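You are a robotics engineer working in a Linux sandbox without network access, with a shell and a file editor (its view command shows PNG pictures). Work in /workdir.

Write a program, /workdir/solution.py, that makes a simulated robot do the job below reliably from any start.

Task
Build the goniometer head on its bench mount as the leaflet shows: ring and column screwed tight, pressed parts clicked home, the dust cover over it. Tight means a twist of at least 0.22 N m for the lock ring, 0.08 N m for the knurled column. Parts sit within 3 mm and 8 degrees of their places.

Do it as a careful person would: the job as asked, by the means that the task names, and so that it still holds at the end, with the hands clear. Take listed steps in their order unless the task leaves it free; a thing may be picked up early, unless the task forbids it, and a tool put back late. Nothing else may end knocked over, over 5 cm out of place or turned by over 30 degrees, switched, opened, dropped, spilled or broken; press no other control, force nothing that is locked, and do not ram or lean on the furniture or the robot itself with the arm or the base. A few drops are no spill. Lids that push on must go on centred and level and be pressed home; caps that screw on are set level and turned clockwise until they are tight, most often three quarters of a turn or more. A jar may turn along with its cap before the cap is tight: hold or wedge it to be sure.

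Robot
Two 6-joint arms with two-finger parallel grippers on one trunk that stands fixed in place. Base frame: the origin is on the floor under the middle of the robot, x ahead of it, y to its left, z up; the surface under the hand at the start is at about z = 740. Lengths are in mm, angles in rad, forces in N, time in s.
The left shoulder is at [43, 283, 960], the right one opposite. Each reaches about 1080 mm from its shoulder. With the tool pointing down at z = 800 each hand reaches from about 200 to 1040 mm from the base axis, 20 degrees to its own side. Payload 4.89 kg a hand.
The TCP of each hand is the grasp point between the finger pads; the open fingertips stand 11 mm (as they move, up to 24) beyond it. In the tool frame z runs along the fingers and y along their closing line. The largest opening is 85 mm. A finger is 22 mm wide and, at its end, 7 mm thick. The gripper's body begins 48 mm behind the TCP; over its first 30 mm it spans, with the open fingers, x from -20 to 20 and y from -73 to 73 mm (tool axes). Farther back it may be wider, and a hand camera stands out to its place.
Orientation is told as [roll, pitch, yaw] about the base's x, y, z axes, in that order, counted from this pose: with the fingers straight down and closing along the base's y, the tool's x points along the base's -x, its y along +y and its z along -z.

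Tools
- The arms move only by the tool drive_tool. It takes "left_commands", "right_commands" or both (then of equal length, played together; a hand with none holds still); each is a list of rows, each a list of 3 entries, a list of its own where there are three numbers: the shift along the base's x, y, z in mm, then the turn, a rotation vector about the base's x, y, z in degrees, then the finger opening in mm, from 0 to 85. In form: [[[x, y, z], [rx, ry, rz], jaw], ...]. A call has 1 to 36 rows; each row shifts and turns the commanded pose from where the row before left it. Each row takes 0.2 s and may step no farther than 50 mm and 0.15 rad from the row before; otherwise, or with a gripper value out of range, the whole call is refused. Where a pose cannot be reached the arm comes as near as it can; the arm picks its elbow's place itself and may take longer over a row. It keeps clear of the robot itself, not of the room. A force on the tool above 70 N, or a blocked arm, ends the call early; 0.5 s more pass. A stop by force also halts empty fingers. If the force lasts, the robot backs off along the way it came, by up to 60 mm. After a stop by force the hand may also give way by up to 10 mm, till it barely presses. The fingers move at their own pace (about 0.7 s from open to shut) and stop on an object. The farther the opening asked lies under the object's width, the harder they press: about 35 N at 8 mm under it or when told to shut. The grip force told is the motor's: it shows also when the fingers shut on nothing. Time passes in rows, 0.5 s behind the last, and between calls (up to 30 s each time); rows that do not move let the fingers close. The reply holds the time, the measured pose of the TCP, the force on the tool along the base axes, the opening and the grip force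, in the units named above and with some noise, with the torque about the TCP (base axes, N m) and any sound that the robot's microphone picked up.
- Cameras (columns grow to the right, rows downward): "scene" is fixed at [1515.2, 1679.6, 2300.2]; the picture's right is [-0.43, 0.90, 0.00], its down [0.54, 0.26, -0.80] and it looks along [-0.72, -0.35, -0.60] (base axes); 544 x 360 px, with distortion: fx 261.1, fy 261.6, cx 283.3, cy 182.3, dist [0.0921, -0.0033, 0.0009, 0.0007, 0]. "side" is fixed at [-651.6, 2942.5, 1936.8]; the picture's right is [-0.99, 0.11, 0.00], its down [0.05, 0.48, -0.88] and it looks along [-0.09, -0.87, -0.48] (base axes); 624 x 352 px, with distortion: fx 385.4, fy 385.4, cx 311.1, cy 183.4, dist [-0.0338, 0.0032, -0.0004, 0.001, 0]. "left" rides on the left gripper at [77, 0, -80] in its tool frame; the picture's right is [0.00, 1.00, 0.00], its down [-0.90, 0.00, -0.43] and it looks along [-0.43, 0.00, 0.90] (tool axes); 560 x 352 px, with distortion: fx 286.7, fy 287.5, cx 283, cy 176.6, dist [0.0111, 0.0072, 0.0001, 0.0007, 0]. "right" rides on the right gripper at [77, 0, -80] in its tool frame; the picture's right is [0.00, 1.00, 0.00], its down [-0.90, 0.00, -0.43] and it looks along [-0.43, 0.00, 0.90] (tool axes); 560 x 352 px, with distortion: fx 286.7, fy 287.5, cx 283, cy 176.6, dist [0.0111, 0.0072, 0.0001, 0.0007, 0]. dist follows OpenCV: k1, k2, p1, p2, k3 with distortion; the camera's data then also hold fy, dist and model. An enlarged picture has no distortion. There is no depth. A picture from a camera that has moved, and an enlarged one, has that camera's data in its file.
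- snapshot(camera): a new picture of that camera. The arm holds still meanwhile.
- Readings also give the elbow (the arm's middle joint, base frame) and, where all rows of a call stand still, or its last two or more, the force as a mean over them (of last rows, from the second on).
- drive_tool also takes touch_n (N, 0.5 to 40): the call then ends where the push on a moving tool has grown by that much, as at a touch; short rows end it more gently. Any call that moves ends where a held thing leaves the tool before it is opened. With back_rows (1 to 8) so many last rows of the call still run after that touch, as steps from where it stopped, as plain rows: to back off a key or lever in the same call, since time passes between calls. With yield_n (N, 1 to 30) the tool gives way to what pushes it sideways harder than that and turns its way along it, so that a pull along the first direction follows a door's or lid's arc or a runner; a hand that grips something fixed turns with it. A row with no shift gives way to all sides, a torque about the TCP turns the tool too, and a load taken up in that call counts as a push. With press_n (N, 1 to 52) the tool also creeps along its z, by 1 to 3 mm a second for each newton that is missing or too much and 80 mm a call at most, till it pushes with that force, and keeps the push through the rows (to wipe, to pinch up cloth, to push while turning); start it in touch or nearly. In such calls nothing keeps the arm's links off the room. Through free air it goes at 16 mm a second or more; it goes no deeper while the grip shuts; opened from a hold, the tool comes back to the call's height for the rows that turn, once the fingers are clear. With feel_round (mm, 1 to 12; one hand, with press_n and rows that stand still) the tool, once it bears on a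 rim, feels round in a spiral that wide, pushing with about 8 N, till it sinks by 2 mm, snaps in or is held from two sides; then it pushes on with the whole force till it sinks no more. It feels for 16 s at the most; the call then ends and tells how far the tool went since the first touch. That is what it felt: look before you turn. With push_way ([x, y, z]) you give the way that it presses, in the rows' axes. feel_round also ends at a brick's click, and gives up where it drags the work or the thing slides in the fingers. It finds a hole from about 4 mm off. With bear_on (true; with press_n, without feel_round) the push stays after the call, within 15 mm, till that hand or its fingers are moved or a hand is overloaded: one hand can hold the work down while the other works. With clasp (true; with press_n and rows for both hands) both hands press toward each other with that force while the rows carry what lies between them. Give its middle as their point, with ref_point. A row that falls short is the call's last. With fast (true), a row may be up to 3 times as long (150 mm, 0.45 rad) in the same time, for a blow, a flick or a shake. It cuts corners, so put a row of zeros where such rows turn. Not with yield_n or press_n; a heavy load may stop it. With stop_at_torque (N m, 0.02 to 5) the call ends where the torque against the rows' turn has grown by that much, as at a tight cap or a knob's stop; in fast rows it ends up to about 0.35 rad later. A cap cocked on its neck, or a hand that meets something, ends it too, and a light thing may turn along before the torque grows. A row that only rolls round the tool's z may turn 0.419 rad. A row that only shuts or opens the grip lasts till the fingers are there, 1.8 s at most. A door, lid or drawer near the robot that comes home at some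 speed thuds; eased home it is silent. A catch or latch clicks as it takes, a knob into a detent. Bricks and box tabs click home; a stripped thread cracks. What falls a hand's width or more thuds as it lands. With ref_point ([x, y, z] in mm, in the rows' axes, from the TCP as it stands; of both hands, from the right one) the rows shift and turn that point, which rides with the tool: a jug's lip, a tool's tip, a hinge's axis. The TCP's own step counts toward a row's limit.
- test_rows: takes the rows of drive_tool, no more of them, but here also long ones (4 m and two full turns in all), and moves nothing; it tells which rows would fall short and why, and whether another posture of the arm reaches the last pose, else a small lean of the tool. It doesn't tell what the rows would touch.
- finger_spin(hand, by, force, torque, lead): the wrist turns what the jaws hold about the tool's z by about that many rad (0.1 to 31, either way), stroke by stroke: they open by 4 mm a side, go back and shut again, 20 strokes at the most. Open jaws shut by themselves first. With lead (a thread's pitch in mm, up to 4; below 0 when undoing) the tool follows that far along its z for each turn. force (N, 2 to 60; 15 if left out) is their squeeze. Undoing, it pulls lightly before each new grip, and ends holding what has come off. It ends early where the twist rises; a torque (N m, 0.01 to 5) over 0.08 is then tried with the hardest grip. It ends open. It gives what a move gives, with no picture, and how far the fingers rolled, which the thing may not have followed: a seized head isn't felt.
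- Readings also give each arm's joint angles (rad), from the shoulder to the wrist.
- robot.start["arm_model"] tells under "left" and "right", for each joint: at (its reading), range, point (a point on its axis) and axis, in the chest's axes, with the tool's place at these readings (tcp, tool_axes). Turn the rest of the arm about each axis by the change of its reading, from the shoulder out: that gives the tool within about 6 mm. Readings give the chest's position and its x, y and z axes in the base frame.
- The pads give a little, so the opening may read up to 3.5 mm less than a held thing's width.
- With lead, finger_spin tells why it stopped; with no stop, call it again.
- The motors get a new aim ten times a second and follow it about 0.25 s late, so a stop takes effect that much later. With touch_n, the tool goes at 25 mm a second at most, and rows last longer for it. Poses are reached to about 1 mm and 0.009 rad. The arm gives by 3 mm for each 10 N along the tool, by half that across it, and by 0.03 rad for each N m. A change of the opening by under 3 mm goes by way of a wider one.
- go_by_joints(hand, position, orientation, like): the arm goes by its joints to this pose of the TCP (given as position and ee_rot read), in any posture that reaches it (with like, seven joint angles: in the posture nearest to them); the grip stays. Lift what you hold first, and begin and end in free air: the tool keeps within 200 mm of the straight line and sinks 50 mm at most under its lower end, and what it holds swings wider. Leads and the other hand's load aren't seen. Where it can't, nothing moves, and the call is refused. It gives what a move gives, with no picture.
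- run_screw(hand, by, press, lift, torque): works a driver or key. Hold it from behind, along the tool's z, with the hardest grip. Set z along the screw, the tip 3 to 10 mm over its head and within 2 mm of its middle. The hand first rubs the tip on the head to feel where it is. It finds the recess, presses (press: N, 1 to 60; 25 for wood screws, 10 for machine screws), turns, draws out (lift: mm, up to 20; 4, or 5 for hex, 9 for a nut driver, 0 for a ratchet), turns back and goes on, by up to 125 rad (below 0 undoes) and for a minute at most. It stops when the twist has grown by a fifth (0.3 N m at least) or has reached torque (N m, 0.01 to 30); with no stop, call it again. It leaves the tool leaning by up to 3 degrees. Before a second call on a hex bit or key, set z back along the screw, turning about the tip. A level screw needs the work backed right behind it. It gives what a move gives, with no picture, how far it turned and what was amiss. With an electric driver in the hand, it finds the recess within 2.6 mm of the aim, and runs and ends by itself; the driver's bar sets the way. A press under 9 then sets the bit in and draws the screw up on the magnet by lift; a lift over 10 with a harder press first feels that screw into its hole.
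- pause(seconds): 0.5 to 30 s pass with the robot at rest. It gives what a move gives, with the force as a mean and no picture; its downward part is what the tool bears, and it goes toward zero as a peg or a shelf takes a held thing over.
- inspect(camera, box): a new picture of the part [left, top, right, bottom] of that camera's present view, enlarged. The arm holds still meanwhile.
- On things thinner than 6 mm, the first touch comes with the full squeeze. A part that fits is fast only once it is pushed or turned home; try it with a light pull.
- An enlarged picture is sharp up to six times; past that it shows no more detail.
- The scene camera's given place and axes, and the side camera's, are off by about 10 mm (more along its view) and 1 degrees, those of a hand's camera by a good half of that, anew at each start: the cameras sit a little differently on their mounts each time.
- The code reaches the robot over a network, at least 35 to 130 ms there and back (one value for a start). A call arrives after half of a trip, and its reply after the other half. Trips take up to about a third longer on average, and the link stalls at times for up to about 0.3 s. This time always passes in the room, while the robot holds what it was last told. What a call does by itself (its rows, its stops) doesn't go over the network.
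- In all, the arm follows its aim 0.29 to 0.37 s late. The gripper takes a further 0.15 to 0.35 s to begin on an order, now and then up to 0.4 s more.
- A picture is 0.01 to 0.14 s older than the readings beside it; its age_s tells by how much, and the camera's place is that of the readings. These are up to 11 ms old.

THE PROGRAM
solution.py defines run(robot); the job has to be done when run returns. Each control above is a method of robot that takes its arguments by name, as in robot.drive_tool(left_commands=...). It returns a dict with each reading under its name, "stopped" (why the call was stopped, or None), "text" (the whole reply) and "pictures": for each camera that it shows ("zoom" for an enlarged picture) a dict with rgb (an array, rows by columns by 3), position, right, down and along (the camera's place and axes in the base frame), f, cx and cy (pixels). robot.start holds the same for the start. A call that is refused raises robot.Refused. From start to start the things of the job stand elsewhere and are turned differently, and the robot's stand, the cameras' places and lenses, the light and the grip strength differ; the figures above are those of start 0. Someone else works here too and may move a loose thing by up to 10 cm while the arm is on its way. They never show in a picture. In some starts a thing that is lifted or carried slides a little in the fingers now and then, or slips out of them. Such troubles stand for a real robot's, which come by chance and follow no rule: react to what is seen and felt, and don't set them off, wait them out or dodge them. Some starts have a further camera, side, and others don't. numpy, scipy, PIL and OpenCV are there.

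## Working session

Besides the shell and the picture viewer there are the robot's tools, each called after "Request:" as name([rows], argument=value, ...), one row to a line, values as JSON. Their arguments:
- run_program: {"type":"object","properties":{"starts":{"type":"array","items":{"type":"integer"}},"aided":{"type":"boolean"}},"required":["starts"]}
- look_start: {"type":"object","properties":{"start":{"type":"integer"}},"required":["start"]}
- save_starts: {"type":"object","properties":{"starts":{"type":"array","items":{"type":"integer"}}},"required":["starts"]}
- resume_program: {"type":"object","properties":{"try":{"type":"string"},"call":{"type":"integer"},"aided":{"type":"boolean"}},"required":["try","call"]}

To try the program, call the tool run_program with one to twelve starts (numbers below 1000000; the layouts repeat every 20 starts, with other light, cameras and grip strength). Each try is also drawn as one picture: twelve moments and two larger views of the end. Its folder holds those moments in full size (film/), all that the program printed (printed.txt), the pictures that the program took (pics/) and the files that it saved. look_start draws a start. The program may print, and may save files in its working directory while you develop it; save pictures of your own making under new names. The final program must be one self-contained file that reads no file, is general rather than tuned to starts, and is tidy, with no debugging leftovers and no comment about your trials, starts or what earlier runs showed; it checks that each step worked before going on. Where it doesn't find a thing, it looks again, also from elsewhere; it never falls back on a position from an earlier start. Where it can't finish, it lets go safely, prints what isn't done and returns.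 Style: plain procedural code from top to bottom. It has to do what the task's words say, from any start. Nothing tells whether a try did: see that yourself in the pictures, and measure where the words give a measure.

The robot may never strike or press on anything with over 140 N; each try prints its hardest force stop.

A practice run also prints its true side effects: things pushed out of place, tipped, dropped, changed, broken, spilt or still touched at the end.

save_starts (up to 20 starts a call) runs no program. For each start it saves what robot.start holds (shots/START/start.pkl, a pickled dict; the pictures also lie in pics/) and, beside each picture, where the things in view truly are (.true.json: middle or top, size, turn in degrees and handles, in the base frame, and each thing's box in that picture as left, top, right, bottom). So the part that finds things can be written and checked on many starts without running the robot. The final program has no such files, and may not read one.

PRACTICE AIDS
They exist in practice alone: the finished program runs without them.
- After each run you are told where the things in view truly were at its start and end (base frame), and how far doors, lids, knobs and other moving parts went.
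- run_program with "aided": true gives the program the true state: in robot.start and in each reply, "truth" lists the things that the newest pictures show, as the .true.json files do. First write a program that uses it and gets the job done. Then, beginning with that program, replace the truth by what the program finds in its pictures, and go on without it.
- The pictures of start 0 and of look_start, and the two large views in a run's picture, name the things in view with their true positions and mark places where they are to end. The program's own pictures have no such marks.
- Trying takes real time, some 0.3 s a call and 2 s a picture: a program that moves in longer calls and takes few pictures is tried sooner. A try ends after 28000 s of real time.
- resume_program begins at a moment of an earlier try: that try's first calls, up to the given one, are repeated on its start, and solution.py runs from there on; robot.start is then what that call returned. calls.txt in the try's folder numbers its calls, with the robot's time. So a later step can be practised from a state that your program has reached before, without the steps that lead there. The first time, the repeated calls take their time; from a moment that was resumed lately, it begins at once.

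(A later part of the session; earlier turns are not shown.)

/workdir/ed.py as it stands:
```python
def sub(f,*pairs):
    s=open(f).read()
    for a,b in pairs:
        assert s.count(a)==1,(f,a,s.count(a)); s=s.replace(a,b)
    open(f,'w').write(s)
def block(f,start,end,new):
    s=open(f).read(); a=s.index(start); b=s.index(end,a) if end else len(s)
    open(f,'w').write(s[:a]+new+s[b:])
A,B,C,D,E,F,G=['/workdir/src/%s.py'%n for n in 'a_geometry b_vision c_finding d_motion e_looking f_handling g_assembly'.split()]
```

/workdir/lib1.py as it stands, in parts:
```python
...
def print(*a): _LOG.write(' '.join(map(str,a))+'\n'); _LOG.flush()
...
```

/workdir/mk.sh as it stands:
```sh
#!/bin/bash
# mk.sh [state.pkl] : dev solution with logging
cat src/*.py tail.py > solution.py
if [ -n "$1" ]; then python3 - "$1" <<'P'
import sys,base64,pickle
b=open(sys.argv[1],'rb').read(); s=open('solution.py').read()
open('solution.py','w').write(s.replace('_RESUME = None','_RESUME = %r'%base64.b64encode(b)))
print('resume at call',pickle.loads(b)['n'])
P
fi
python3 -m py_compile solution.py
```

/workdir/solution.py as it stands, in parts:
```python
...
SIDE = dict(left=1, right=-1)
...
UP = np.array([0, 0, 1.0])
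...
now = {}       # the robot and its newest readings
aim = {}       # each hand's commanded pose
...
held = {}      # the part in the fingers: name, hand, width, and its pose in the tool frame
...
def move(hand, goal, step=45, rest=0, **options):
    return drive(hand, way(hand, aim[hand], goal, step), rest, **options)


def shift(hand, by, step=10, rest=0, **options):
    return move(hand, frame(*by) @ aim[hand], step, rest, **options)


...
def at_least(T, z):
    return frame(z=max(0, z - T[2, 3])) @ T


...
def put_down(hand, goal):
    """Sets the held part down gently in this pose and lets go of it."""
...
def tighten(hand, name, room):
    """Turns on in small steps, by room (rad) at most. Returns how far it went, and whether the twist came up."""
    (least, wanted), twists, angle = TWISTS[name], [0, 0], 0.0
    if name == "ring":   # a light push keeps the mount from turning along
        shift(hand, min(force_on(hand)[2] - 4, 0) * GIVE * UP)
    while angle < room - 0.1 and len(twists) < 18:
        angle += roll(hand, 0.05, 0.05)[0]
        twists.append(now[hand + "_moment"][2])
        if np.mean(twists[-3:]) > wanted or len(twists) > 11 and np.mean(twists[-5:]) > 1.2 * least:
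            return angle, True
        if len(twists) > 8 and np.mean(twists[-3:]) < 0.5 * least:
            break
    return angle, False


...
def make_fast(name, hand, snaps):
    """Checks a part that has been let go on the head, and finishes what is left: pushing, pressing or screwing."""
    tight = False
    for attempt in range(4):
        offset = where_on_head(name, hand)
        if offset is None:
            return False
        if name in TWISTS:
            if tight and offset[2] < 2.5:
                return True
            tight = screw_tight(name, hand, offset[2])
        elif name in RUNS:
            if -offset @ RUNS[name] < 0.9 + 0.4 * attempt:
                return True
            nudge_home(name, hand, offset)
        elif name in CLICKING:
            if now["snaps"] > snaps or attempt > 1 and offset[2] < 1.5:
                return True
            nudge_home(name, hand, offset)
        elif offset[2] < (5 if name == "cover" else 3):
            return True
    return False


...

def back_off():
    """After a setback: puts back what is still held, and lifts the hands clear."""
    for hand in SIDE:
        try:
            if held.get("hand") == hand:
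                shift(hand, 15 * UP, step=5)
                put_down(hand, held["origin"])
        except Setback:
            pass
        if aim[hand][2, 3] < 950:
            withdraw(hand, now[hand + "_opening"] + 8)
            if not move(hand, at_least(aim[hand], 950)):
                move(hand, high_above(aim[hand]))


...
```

```bash
cd /workdir; export OMP_NUM_THREADS=1 OPENBLAS_NUM_THREADS=1; python3 - <<'E'
exec(open('/workdir/ed.py').read())
block(G,"def back_off():","        if aim[hand][2, 3] < 950:",'''def put_back(hand, by_feel):
    """Returns the held part to where it was picked up: the usual way, or straight across and by feel."""
    if by_feel:
        move(hand, at_least(held["origin"] @ inv(held["pose"]), aim[hand][2, 3]), step=10, touch_n=6)
    else:
        shift(hand, 15 * UP, step=5)
    put_down(hand, held["origin"])


def back_off():
    """After a setback: puts back what is still held, and lifts the hands clear."""
    for by_feel in (False, True):
        try:
            if held:
                put_back(held["hand"], by_feel)
        except Setback as why:
            print(f"While putting it back: {why}")
    for hand in SIDE:
''')
E
./mk.sh; timeout 560 python3 smoke.py 19 | tail -3; rm -rf src_bak6; cp -r src src_bak6; cat src/*.py > solution.py; python3 -m py_compile solution.py; python3 -m pyflakes solution.py 2>&1 | head; grep -n "truth\|open(\|pickle\|DEV" solution.py; rm -rf runs/029_*/pics; df -h /workdir | tail -1; free -g | head -2
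```

```text
The head is built and covered.
python3.13: No module named pyflakes
/dev/vda        252G  2.2G   79G   3% /
               total        used        free      shared  buff/cache   available
Mem:               3           0           3           0           0           3
```

Request:
run_program(starts=[400,401,402,403,404,405,406,407])

```text
start 400: the program ran to its end; ended at 834 s after 514 calls; force stops 0; side effects: none; picture: runs/030_start400/film.png
truly, at the start (base frame, mm): head base middle [526.0, 31.0, 755.0], turned 156.0 degrees; lower slide middle [779.0, 134.0, 757.0], turned 102.0 degrees; upper slide middle [718.0, 73.0, 758.0], turned 125.0 degrees; orange sample pin middle [620.0, -280.0, 771.0], turned -90.0 degrees; dust cover middle [550.0, -353.0, 824.0], turned 177.0 degrees; lock ring middle [681.0, 221.0, 756.0], turned -49.0 degrees; rail plate middle [806.0, 199.0, 755.0], turned -25.0 degrees; stop pin middle [541.0, -237.0, 755.0], turned -103.0 degrees; stop pin middle [628.0, -232.0, 763.0], turned 50.0 degrees; knurled column middle [862.0, -353.0, 755.0], turned 112.0 degrees; pin cup middle [840.0, -2.0, 749.0], turned -88.0 degrees; bench mount middle [670.0, -30.0, 767.0], turned -90.0 degrees; goniometer head board middle [690.0, -30.0, 752.0], turned -90.0 degrees
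truly, at the end (base frame, mm): head base middle [670.0, -30.0, 795.0], turned -90.0 degrees; lower slide middle [666.0, -30.0, 821.0], turned -91.0 degrees; upper slide middle [670.0, -30.0, 833.0], turned -93.0 degrees; orange sample pin middle [670.0, -30.0, 880.0], turned -89.0 degrees; dust cover middle [670.0, -31.0, 840.0], turned 176.0 degrees; lock ring middle [670.0, -30.0, 782.0], turned -75.0 degrees; rail plate middle [670.0, -26.0, 811.0], turned -90.0 degrees; stop pin middle [649.0, -29.0, 832.0], turned -108.0 degrees; stop pin middle [670.0, -8.0, 820.0], turned -16.0 degrees; knurled column middle [670.0, -30.0, 850.0], turned 112.0 degrees; pin cup middle [670.0, -30.0, 866.0], turned -12.0 degrees; bench mount middle [670.0, -30.0, 767.0], turned -91.0 degrees; goniometer head board middle [690.0, -30.0, 752.0], turned -90.0 degrees; goniometer head leaflet middle [960.0, -29.0, 873.0], turned -92.0 degrees; teal t-shirt middle [428.0, 722.0, 764.0]; laundry basket middle [535.0, 725.0, 785.0], turned 0.0 degrees
truly, parts that move: brown carton left bottom flap turns from 90 (shut) to 0 (open) degrees: 0 at the start, 0 to 0 on the way, 0 at the end; brown carton left wall turns from 90 (shut) to 0 (open) degrees: 2 at the start, 2 to 2 on the way, 2 at the end; brown carton back top flap turns from 90 (shut) to 0 (open) degrees: 0 at the start, 0 to 0 on the way, 0 at the end
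The head is built and covered.

start 401: the program ran to its end; ended at 786 s after 450 calls; force stops 0; side effects: none; picture: runs/030_start401/film.png
truly, at the start (base frame, mm): head base middle [598.0, 173.0, 763.0], turned 119.0 degrees; lower slide middle [519.0, 268.0, 757.0], turned 47.0 degrees; upper slide middle [409.0, 83.0, 750.0], turned 178.0 degrees; orange sample pin middle [520.0, -230.0, 771.0], turned -90.0 degrees; dust cover middle [707.0, -294.0, 825.0], turned -167.0 degrees; lock ring middle [596.0, 255.0, 756.0], turned -168.0 degrees; rail plate middle [681.0, -96.0, 755.0], turned 81.0 degrees; stop pin middle [538.0, 208.0, 763.0], turned -128.0 degrees; stop pin middle [649.0, 18.0, 763.0], turned 152.0 degrees; knurled column middle [481.0, -184.0, 763.0], turned -52.0 degrees; pin cup middle [485.0, 1.0, 755.0], turned -76.0 degrees; bench mount middle [570.0, 20.0, 767.0], turned -90.0 degrees; goniometer head board middle [590.0, 20.0, 752.0], turned -90.0 degrees
truly, at the end (base frame, mm): head base middle [570.0, 20.0, 795.0], turned -90.0 degrees; lower slide middle [566.0, 20.0, 821.0], turned -92.0 degrees; upper slide middle [570.0, 20.0, 833.0], turned -93.0 degrees; orange sample pin middle [570.0, 20.0, 880.0], turned -96.0 degrees; dust cover middle [569.0, 20.0, 840.0], turned -168.0 degrees; lock ring middle [570.0, 20.0, 782.0], turned 168.0 degrees; rail plate middle [570.0, 24.0, 811.0], turned -91.0 degrees; stop pin middle [548.0, 21.0, 832.0], turned -129.0 degrees; stop pin middle [570.0, 41.0, 820.0], turned 77.0 degrees; knurled column middle [570.0, 20.0, 850.0], turned -67.0 degrees; pin cup middle [570.0, 20.0, 866.0], turned -65.0 degrees; bench mount middle [570.0, 20.0, 767.0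], turned -91.0 degrees; goniometer head board middle [590.0, 20.0, 752.0], turned -90.0 degrees; goniometer head leaflet middle [862.0, 13.0, 873.0], turned -89.0 degrees
truly, parts that move: brown carton back top flap turns from 90 (shut) to 0 (open) degrees: 0 at the start, 0 to 0 on the way, 0 at the end
The head is built and covered.

start 402: the program ran to its end; ended at 769 s after 464 calls; force stops 0; side effects: none; picture: runs/030_start402/film.png
truly, at the start (base frame, mm): head base middle [708.0, -108.0, 763.0], turned 56.0 degrees; lower slide middle [615.0, 127.0, 757.0], turned -90.0 degrees; upper slide middle [568.0, 62.0, 758.0], turned -40.0 degrees; dust cover middle [663.0, -249.0, 828.0], turned -105.0 degrees; lock ring middle [469.0, 36.0, 756.0], turned 0.0 degrees; rail plate middle [711.0, 18.0, 755.0], turned 159.0 degrees; knurled column middle [754.0, -370.0, 755.0], turned 166.0 degrees; pin cup middle [650.0, 77.0, 755.0], turned 1.0 degrees; bench mount middle [570.0, -30.0, 767.0], turned -90.0 degrees; goniometer head board middle [590.0, -30.0, 752.0], turned -90.0 degrees; goniometer head leaflet middle [857.0, -86.0, 873.0], turned -90.0 degrees
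truly, at the end (base frame, mm): head base middle [570.0, -30.0, 795.0], turned -92.0 degrees; lower slide middle [566.0, -29.0, 821.0], turned -92.0 degrees; upper slide middle [569.0, -29.0, 833.0], turned 87.0 degrees; orange sample pin middle [569.0, -29.0, 880.0], turned -91.0 degrees; dust cover middle [570.0, -30.0, 840.0], turned -106.0 degrees; lock ring middle [570.0, -30.0, 782.0], turned -25.0 degrees; rail plate middle [570.0, -26.0, 811.0], turned -90.0 degrees; stop pin middle [570.0, -8.0, 820.0], turned -64.0 degrees; stop pin middle [548.0, -29.0, 832.0], turned 155.0 degrees; knurled column middle [569.0, -29.0, 850.0], turned 150.0 degrees; pin cup middle [569.0, -29.0, 866.0], turned -8.0 degrees; bench mount middle [570.0, -30.0, 767.0], turned -91.0 degrees; goniometer head board middle [590.0, -30.0, 752.0], turned -90.0 degrees; goniometer head leaflet middle [857.0, -86.0, 873.0], turned -90.0 degrees; laundry basket middle [435.0, 725.0, 785.0], turned 0.0 degrees; teal t-shirt middle [329.0, 722.0, 764.0]
truly, parts that move: brown carton back wall turns from 90 (shut) to 0 (open) degrees: 178 at the start, 178 to 178 on the way, 178 at the end; brown carton back top flap turns from 90 (shut) to 0 (open) degrees: 0 at the start, 0 to 0 on the way, 0 at the end; brown carton left wall turns from 90 (shut) to 0 (open) degrees: 2 at the start, 2 to 2 on the way, 2 at the end
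The head is built and covered.

start 403: the program ran to its end; ended at 870 s after 544 calls; force stops 0; side effects: none; picture: runs/030_start403/film.png
truly, at the start (base frame, mm): head base middle [715.0, -120.0, 763.0], turned 93.0 degrees; lower slide middle [453.0, 126.0, 756.0], turned -45.0 degrees; upper slide middle [448.0, -17.0, 755.0], turned 167.0 degrees; orange sample pin middle [520.0, -230.0, 771.0], turned -90.0 degrees; dust cover middle [425.0, -225.0, 824.0], turned 98.0 degrees; lock ring middle [689.0, 136.0, 756.0], turned -90.0 degrees; rail plate middle [528.0, 195.0, 755.0], turned -9.0 degrees; stop pin middle [694.0, -54.0, 763.0], turned -128.0 degrees; stop pin middle [482.0, 58.0, 763.0], turned -15.0 degrees; knurled column middle [690.0, -320.0, 755.0], turned 88.0 degrees; pin cup middle [449.0, -136.0, 750.0], turned -122.0 degrees; bench mount middle [570.0, 20.0, 767.0], turned -90.0 degrees; goniometer head board middle [590.0, 20.0, 752.0], turned -90.0 degrees; goniometer head leaflet middle [851.0, 52.0, 873.0], turned -91.0 degrees
truly, at the end (base frame, mm): head base middle [570.0, 20.0, 795.0], turned -92.0 degrees; lower slide middle [566.0, 20.0, 821.0], turned -92.0 degrees; upper slide middle [569.0, 20.0, 833.0], turned -92.0 degrees; orange sample pin middle [569.0, 20.0, 880.0], turned -120.0 degrees; dust cover middle [570.0, 19.0, 840.0], turned 98.0 degrees; lock ring middle [570.0, 20.0, 782.0], turned -121.0 degrees; rail plate middle [570.0, 24.0, 811.0], turned -91.0 degrees; stop pin middle [548.0, 21.0, 832.0], turned -129.0 degrees; stop pin middle [571.0, 41.0, 820.0], turned -91.0 degrees; knurled column middle [569.0, 20.0, 850.0], turned 73.0 degrees; pin cup middle [569.0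, 20.0, 866.0], turned -26.0 degrees; bench mount middle [570.0, 20.0, 767.0], turned -91.0 degrees; goniometer head board middle [590.0, 20.0, 752.0], turned -90.0 degrees; goniometer head leaflet middle [851.0, 52.0, 873.0], turned -91.0 degrees
rail: it has left the fingers
pin2: it has left the fingers
The head is built and covered.

start 404: the program ran to its end; ended at 797 s after 464 calls; force stops 0; side effects: none; picture: runs/030_start404/film.png
truly, at the start (base frame, mm): head base middle [448.0, 164.0, 760.0], turned 59.0 degrees; lower slide middle [576.0, 176.0, 757.0], turned -5.0 degrees; upper slide middle [659.0, -100.0, 758.0], turned -24.0 degrees; orange sample pin middle [520.0, -280.0, 771.0], turned -90.0 degrees; dust cover middle [377.0, -258.0, 820.0], turned -15.0 degrees; lock ring middle [684.0, 121.0, 756.0], turned 120.0 degrees; rail plate middle [457.0, 1.0, 754.0], turned 176.0 degrees; stop pin middle [711.0, 47.0, 763.0], turned 75.0 degrees; stop pin middle [470.0, -359.0, 755.0], turned 148.0 degrees; knurled column middle [715.0, -7.0, 763.0], turned 83.0 degrees; goniometer head leaflet middle [852.0, 37.0, 873.0], turned -91.0 degrees; bench mount middle [570.0, -30.0, 767.0], turned -90.0 degrees; goniometer head board middle [590.0, -30.0, 752.0], turned -90.0 degrees
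truly, at the end (base frame, mm): lower slide middle [566.0, -30.0, 821.0], turned -92.0 degrees; upper slide middle [569.0, -30.0, 833.0], turned 88.0 degrees; orange sample pin middle [569.0, -30.0, 880.0], turned -79.0 degrees; dust cover middle [569.0, -30.0, 840.0], turned -16.0 degrees; lock ring middle [570.0, -30.0, 782.0], turned 86.0 degrees; rail plate middle [570.0, -26.0, 811.0], turned -91.0 degrees; stop pin middle [570.0, -9.0, 820.0], turned 0.0 degrees; stop pin middle [549.0, -30.0, 832.0], turned 145.0 degrees; knurled column middle [569.0, -30.0, 850.0], turned 82.0 degrees; pin cup middle [569.0, -30.0, 866.0], turned 110.0 degrees; bench mount middle [570.0, -30.0, 767.0], turned -91.0 degrees; goniometer head board middle [590.0, -30.0, 752.0], turned -90.0 degrees; goniometer head leaflet middle [852.0, 37.0, 873.0], turned -91.0 degrees; laundry basket middle [435.0, 725.0, 785.0], turned 0.0 degrees; teal t-shirt middle [328.0, 722.0, 764.0]; red t-shirt middle [541.0, 728.0, 764.0]
truly, parts that move: brown carton back top flap turns from 90 (shut) to 0 (open) degrees: 0 at the start, 0 to 0 on the way, 0 at the end; brown carton front top flap turns from 90 (shut) to 0 (open) degrees: 0 at the start, 0 to 0 on the way, 0 at the end
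The head is built and covered.

start 405: the program ran to its end; ended at 902 s after 541 calls; force stops 0; side effects: none; picture: runs/030_start405/film.png
truly, at the start (base frame, mm): head base middle [604.0, -155.0, 763.0], turned -88.0 degrees; lower slide middle [555.0, 193.0, 757.0], turned -112.0 degrees; upper slide middle [738.0, 268.0, 758.0], turned 137.0 degrees; orange sample pin middle [570.0, -280.0, 771.0], turned -90.0 degrees; dust cover middle [719.0, -255.0, 828.0], turned -109.0 degrees; lock ring middle [744.0, 15.0, 756.0], turned 38.0 degrees; rail plate middle [478.0, -80.0, 747.0], turned -10.0 degrees; stop pin middle [721.0, 135.0, 763.0], turned 86.0 degrees; stop pin middle [699.0, -117.0, 763.0], turned 119.0 degrees; knurled column middle [681.0, -153.0, 763.0], turned 69.0 degrees; pin cup middle [432.0, -136.0, 747.0], turned -104.0 degrees; bench mount middle [620.0, -30.0, 767.0], turned -90.0 degrees; goniometer head board middle [640.0, -30.0, 752.0], turned -90.0 degrees; goniometer head leaflet middle [893.0, -45.0, 873.0], turned -89.0 degrees
truly, at the end (base frame, mm): head base middle [620.0, -30.0, 795.0], turned -89.0 degrees; lower slide middle [616.0, -30.0, 821.0], turned -91.0 degrees; upper slide middle [620.0, -31.0, 833.0], turned -91.0 degrees; orange sample pin middle [621.0, -30.0, 880.0], turned -84.0 degrees; dust cover middle [620.0, -31.0, 840.0], turned -110.0 degrees; lock ring middle [620.0, -30.0, 782.0], turned 19.0 degrees; rail plate middle [620.0, -26.0, 811.0], turned -90.0 degrees; stop pin middle [620.0, -9.0, 820.0], turned 10.0 degrees; stop pin middle [599.0, -30.0, 832.0], turned 116.0 degrees; knurled column middle [620.0, -31.0, 850.0], turned 87.0 degrees; pin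 cup middle [620.0, -31.0, 866.0], turned -101.0 degrees; bench mount middle [620.0, -30.0, 767.0], turned -91.0 degrees; goniometer head board middle [640.0, -30.0, 752.0], turned -90.0 degrees; goniometer head leaflet middle [893.0, -45.0, 873.0], turned -89.0 degrees; teal t-shirt middle [378.0, 722.0, 764.0]; laundry basket middle [485.0, 725.0, 785.0], turned 0.0 degrees
truly, parts that move: brown carton back top flap turns from 90 (shut) to 0 (open) degrees: 0 at the start, 0 to 0 on the way, 0 at the end; brown carton front top flap turns from 90 (shut) to 0 (open) degrees: 0 at the start, 0 to 0 on the way, 0 at the end
upper: it has left the fingers
The head is built and covered.

start 406: the program ran to its end; ended at 852 s after 504 calls; force stops 0; side effects: none; picture: runs/030_start406/film.png
truly, at the start (base frame, mm): head base middle [769.0, 219.0, 763.0], turned -116.0 degrees; lower slide middle [565.0, 156.0, 757.0], turned 90.0 degrees; upper slide middle [495.0, 119.0, 755.0], turned 130.0 degrees; orange sample pin middle [570.0, -280.0, 771.0], turned -90.0 degrees; dust cover middle [732.0, -189.0, 828.0], turned 168.0 degrees; lock ring middle [610.0, 73.0, 756.0], turned 74.0 degrees; rail plate middle [498.0, 223.0, 753.0], turned -139.0 degrees; stop pin middle [790.0, -82.0, 746.0], turned 90.0 degrees; knurled column middle [525.0, 6.0, 763.0], turned -161.0 degrees; pin cup middle [670.0, -362.0, 747.0], turned -102.0 degrees; bench mount middle [620.0, -30.0, 767.0], turned -90.0 degrees; goniometer head leaflet middle [906.0, -57.0, 873.0], turned -92.0 degrees; goniometer head board middle [640.0, -30.0, 752.0], turned -90.0 degrees
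truly, at the end (base frame, mm): head base middle [621.0, -30.0, 795.0], turned -92.0 degrees; lower slide middle [617.0, -30.0, 821.0], turned -92.0 degrees; upper slide middle [621.0, -30.0, 833.0], turned -93.0 degrees; orange sample pin middle [621.0, -30.0, 880.0], turned -78.0 degrees; dust cover middle [620.0, -30.0, 840.0], turned 167.0 degrees; lock ring middle [621.0, -30.0, 782.0], turned 39.0 degrees; rail plate middle [621.0, -26.0, 811.0], turned -91.0 degrees; stop pin middle [599.0, -29.0, 832.0], turned -17.0 degrees; stop pin middle [621.0, -9.0, 820.0], turned 77.0 degrees; knurled column middle [621.0, -30.0, 850.0], turned -165.0 degrees; pin cup middle [621.0, -30.0, 866.0], turned -170.0 degrees; bench mount middle [621.0, -30.0, 767.0], turned -91.0 degrees; goniometer head board middle [640.0, -30.0, 752.0], turned -90.0 degrees; goniometer head leaflet middle [906.0, -57.0, 873.0], turned -92.0 degrees; teal t-shirt middle [379.0, 722.0, 764.0]; laundry basket middle [485.0, 725.0, 785.0], turned 0.0 degrees
truly, parts that move: brown carton back top flap turns from 90 (shut) to 0 (open) degrees: 0 at the start, 0 to 0 on the way, 0 at the end; brown carton front top flap turns from 90 (shut) to 0 (open) degrees: 0 at the start, 0 to 0 on the way, 0 at the end; brown carton left top flap turns from 90 (shut) to 0 (open) degrees: 0 at the start, 0 to 0 on the way, 0 at the end
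The head is built and covered.

start 407: the program ran to its end; ended at 1011 s after 576 calls; force stops 0; side effects: none; picture: runs/030_start407/film.png
truly, at the start (base frame, mm): head base middle [666.0, 22.0, 763.0], turned 30.0 degrees; lower slide middle [398.0, -136.0, 749.0], turned -66.0 degrees; upper slide middle [533.0, 179.0, 758.0], turned 68.0 degrees; dust cover middle [617.0, -258.0, 828.0], turned -122.0 degrees; lock ring middle [473.0, 261.0, 756.0], turned -49.0 degrees; rail plate middle [418.0, -7.0, 747.0], turned 106.0 degrees; stop pin middle [436.0, 88.0, 755.0], turned 57.0 degrees; stop pin middle [555.0, -367.0, 755.0], turned -97.0 degrees; knurled column middle [596.0, 143.0, 763.0], turned 98.0 degrees; pin cup middle [738.0, -26.0, 749.0], turned -88.0 degrees; bench mount middle [570.0, -30.0, 767.0], turned -90.0 degrees; goniometer head board middle [590.0, -30.0, 752.0], turned -90.0 degrees; goniometer head leaflet middle [859.0, -40.0, 873.0], turned -92.0 degrees
truly, at the end (base frame, mm): head base middle [570.0, -30.0, 795.0], turned -92.0 degrees; lower slide middle [566.0, -30.0, 821.0], turned -92.0 degrees; upper slide middle [570.0, -31.0, 833.0], turned 88.0 degrees; orange sample pin middle [570.0, -31.0, 880.0], turned -94.0 degrees; dust cover middle [571.0, -30.0, 840.0], turned -123.0 degrees; lock ring middle [570.0, -30.0, 782.0], turned -74.0 degrees; rail plate middle [570.0, -26.0, 811.0], turned -91.0 degrees; stop pin middle [570.0, -9.0, 820.0], turned -19.0 degrees; stop pin middle [548.0, -29.0, 832.0], turned -98.0 degrees; knurled column middle [570.0, -31.0, 850.0], turned 98.0 degrees; pin cup middle [570.0, -31.0, 866.0], turned -124.0 degrees; bench mount middle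 [570.0, -30.0, 767.0], turned -91.0 degrees; goniometer head board middle [590.0, -30.0, 752.0], turned -90.0 degrees; goniometer head leaflet middle [859.0, -40.0, 873.0], turned -92.0 degrees; laundry basket middle [435.0, 725.0, 785.0], turned 0.0 degrees; teal t-shirt middle [328.0, 722.0, 764.0]
rail: it has left the fingers
cup: it has slid in the fingers
The head is built and covered.
```

```bash
cd /workdir; cat tw.py; ls runs/030_start403 runs/030_start403/film; sed -n 95,125p runs/030_start403/calls.txt | cut -c1-220; ls runs/030_start403/pics | wc -l
```

```text
import re,sys,glob
for d in sorted(sum([glob.glob('runs/%s_*'%r) for r in sys.argv[1:]],[])):
    try: t=open(d+'/log.txt').read()
    except: continue
    for part in ('ring','column'):
        m=re.search(r'@fit_on %s .*?(?=@fit_on|\Z)'%part,t,re.S)
        if not m: continue
        s=m.group(0); tw=[]
        for l in s.split('\n'):
            if re.search(r'[lr]1 d\S+ \S+ \S+ r\[-?0 -?0 -3\]',l): tw.append(re.search(r'Mz(\S+)',l).group(1)[1:]); g=re.search(r'op\S+/(\d+)',l).group(1)
        y=re.findall(r'=measure_head mount \[.*?\] y(\S+)',s)
        if tw: print(d[5:].replace('start',''),part[:3],g,' '.join(tw),'| yaw',y[0],y[-1])
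runs/030_start403:
calls.txt
film
film.png
pics
printed.txt
solution.py

runs/030_start403/film:
00_0s.png
01_25s.png
02_78s.png
03_108s.png
04_145s.png
05_202s.png
06_263s.png
07_381s.png
08_473s.png
09_592s.png
10_815s.png
11_870s.png
95 148.8 s inspect
96 150.2 s drive_tool
97 151.9 s drive_tool
98 152.9 s drive_tool
99 154.6 s drive_tool
100 154.6 s inspect
101 156.7 s drive_tool
102 158.8 s drive_tool
103 161.3 s drive_tool
104 163.4 s drive_tool
105 165.0 s drive_tool
106 168.6 s drive_tool
107 169.9 s drive_tool
108 173.4 s drive_tool
109 174.8 s drive_tool
110 177.0 s drive_tool
111 178.7 s drive_tool
112 182.3 s drive_tool
113 183.6 s drive_tool
114 187.2 s drive_tool
115 188.5 s drive_tool
116 189.9 s drive_tool
117 191.9 s drive_tool
118 193.5 s drive_tool
119 197.1 s drive_tool
120 198.6 s drive_tool
121 202.2 s drive_tool
122 203.5 s drive_tool
123 205.5 s drive_tool
124 207.2 s drive_tool
125 210.6 s drive_tool
342
```

View /workdir/runs/030_start407/film.png

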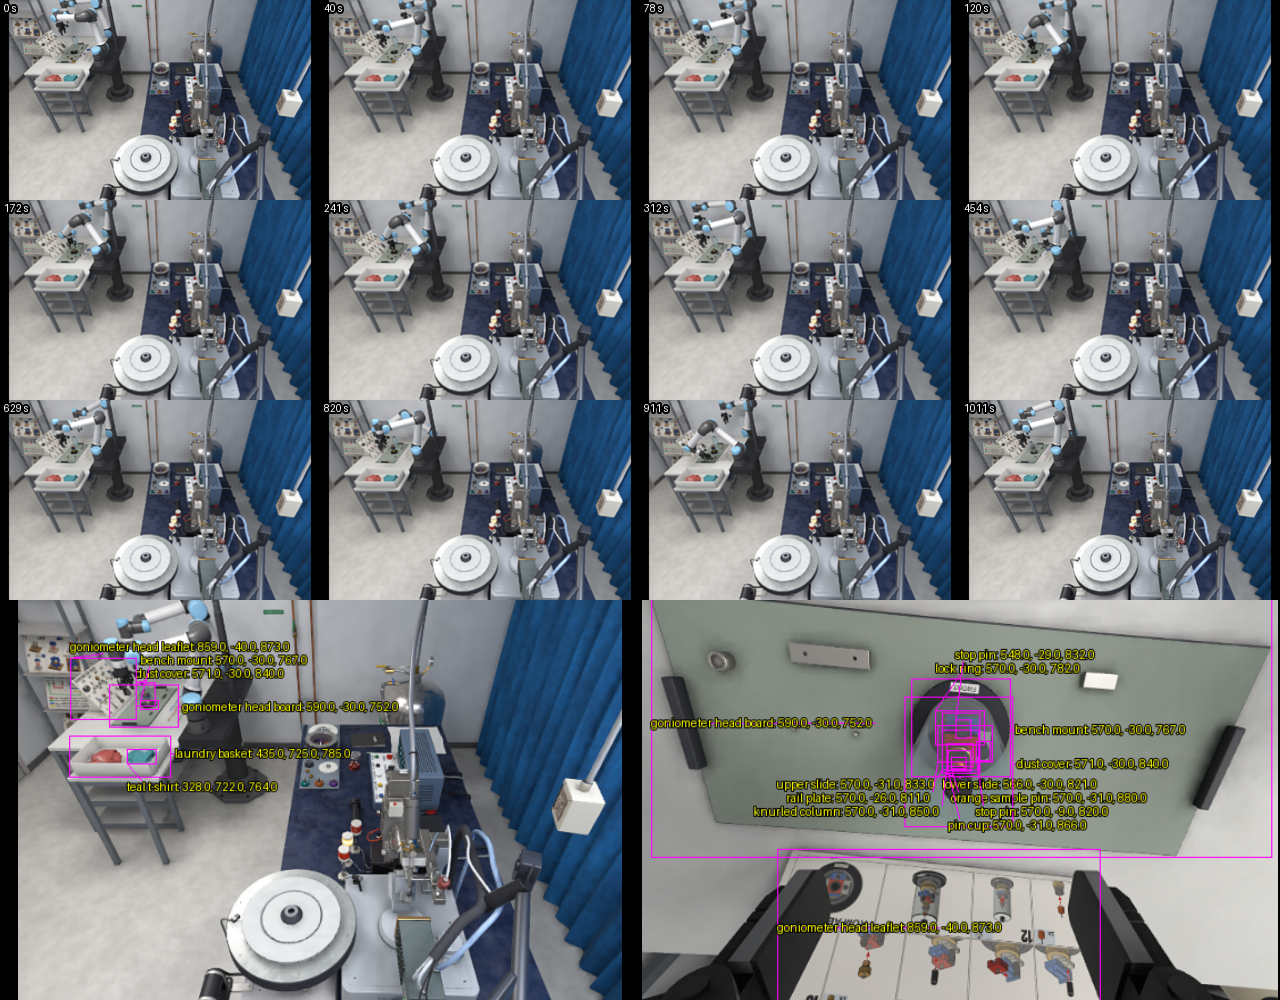

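```bash
cd /workdir; ls v pics | head -60; ls runs | head -12; ls runs/001* | head; ls runs/001*/pics | head; ls runs/030_start402/pics | sed -n 100,140p | tr '\n' ' '
```

```text
pics:

v:
a.png
b.png
c.png
m0.png
m1.png
m2.png
m3.png
002_start1
003_start1
004_start0
005_start11
006_start0
006_start1
006_start11
007_start16
007_start8
008_start19
009_start19
010_start19
117_zoom.png 125_zoom.json 125_zoom.png 131_zoom.json 131_zoom.png 185_zoom.json 185_zoom.png 187_zoom.json 187_zoom.png 189_zoom.json 189_zoom.png 192_zoom.json 192_zoom.png 197_zoom.json 197_zoom.png 200_zoom.json 200_zoom.png 201_zoom.json 201_zoom.png 213_zoom.json 213_zoom.png 216_zoom.json 216_zoom.png 218_zoom.json 218_zoom.png 220_zoom.json 220_zoom.png 225_zoom.json 225_zoom.png 229_zoom.json 229_zoom.png 230_zoom.json 230_zoom.png 252_zoom.json 252_zoom.png 255_zoom.json 255_zoom.png 257_zoom.json 257_zoom.png 259_zoom.json 259_zoom.png ls: cannot access 'runs/001*': No such file or directory
ls: cannot access 'runs/001*/pics': No such file or directory
```

```bash
cd /workdir; ls runs/002_start1 runs/002_start1/pics runs/003_start1/pics 2>&1 | head -40 | tr '\n' ' '; python3 - <<'E'
import cv2,glob,numpy as np
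ims=[]
for run in ('402','401'):
    L=[]
    for f in sorted(glob.glob(f'runs/030_start{run}/pics/*_zoom.png'),key=lambda f:int(f.split('/')[-1].split('_')[0])):
        m=cv2.imread(f); h=cv2.cvtColor(m,cv2.COLOR_BGR2HSV)
        red=(((h[...,0]<7)|(h[...,0]>173))&(h[...,1]>120)).mean()
        if red>0.02: L.append(f)
    print([x.split('/')[-1][:3] for x in L])
    for f in L[:6]: ims.append(cv2.resize(cv2.imread(f)[::-1,::-1],(480,300)))
ims+=[ims[0]*0]*(-len(ims)%3)
cv2.imwrite('v.png',np.vstack([np.hstack(ims[i:i+3]) for i in range(0,len(ims),3)]))
E
```

```text
ls: cannot access 'runs/002_start1/pics': No such file or directory ls: cannot access 'runs/003_start1/pics': No such file or directory runs/002_start1: calls.txt film.png printed.txt solution.py ['003', '017', '023', '030', '032', '034', '039', '046', '049', '051', '056', '117', '131', '185', '216', '292', '294', '296', '302', '305', '328', '346', '347', '365', '381', '386', '390', '430', '448', '455', '472', '479', '499']
['017', '281', '284', '286', '292', '295', '320', '334', '335', '350', '365', '372', '376', '415', '432', '443', '460', '467', '485']
```

View /workdir/v.png

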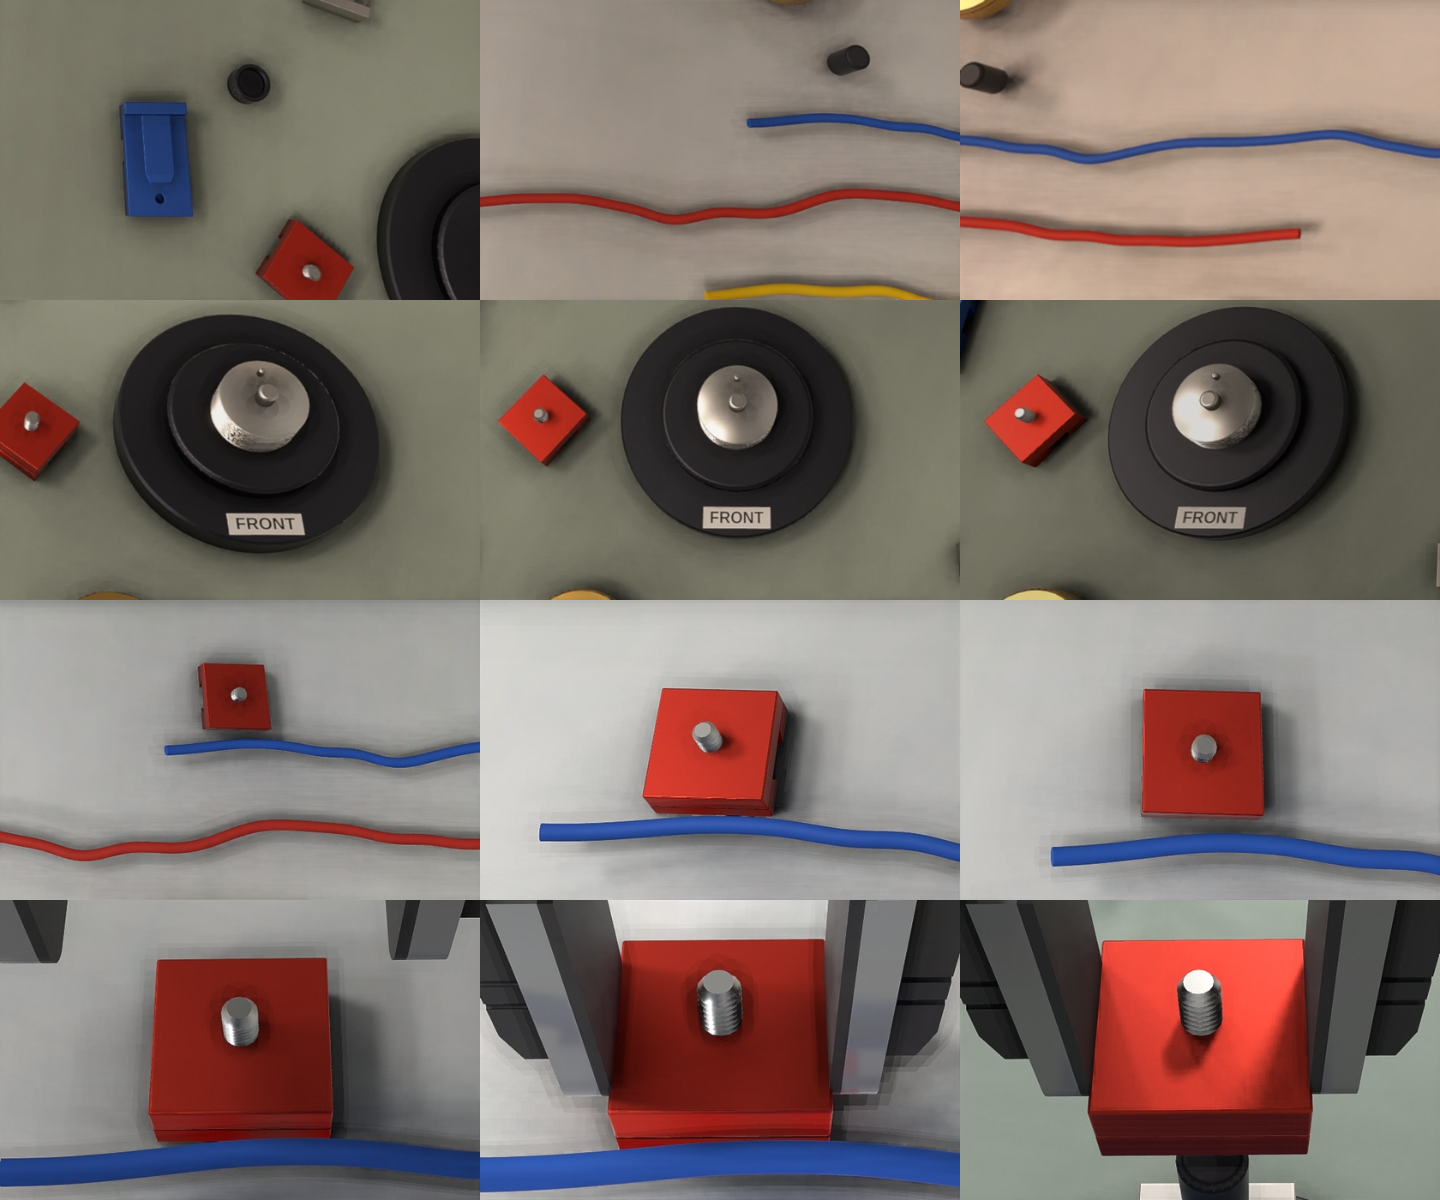

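```bash
cd /workdir; export OMP_NUM_THREADS=1 OPENBLAS_NUM_THREADS=1; python3 - <<'E'
exec(open('/workdir/ed.py').read())
sub(G,("""np.mean(twists[-5:]) > 1.2 * least:
            return angle, True
""","""np.mean(twists[-5:]) > 1.2 * least:
            print(f"{name}: tight at {np.mean(twists[-3:]):.2f} N m")
            return angle, True
"""),("""            if now["snaps"] > snaps or attempt > 1 and offset[2] < 1.5:
                return True
""","""            if now["snaps"] > snaps or attempt > 1 and offset[2] < 1.5:
                print(f"{name}: " + ("clicked home" if now["snaps"] > snaps else "pressed home, with no click heard"))
                return True
"""))
E
cat src/*.py > solution.py; python3 -m py_compile solution.py; rm -rf runs/030_*/pics src_bak6; cp -r src src_bak6
```

```text
(no output)
```

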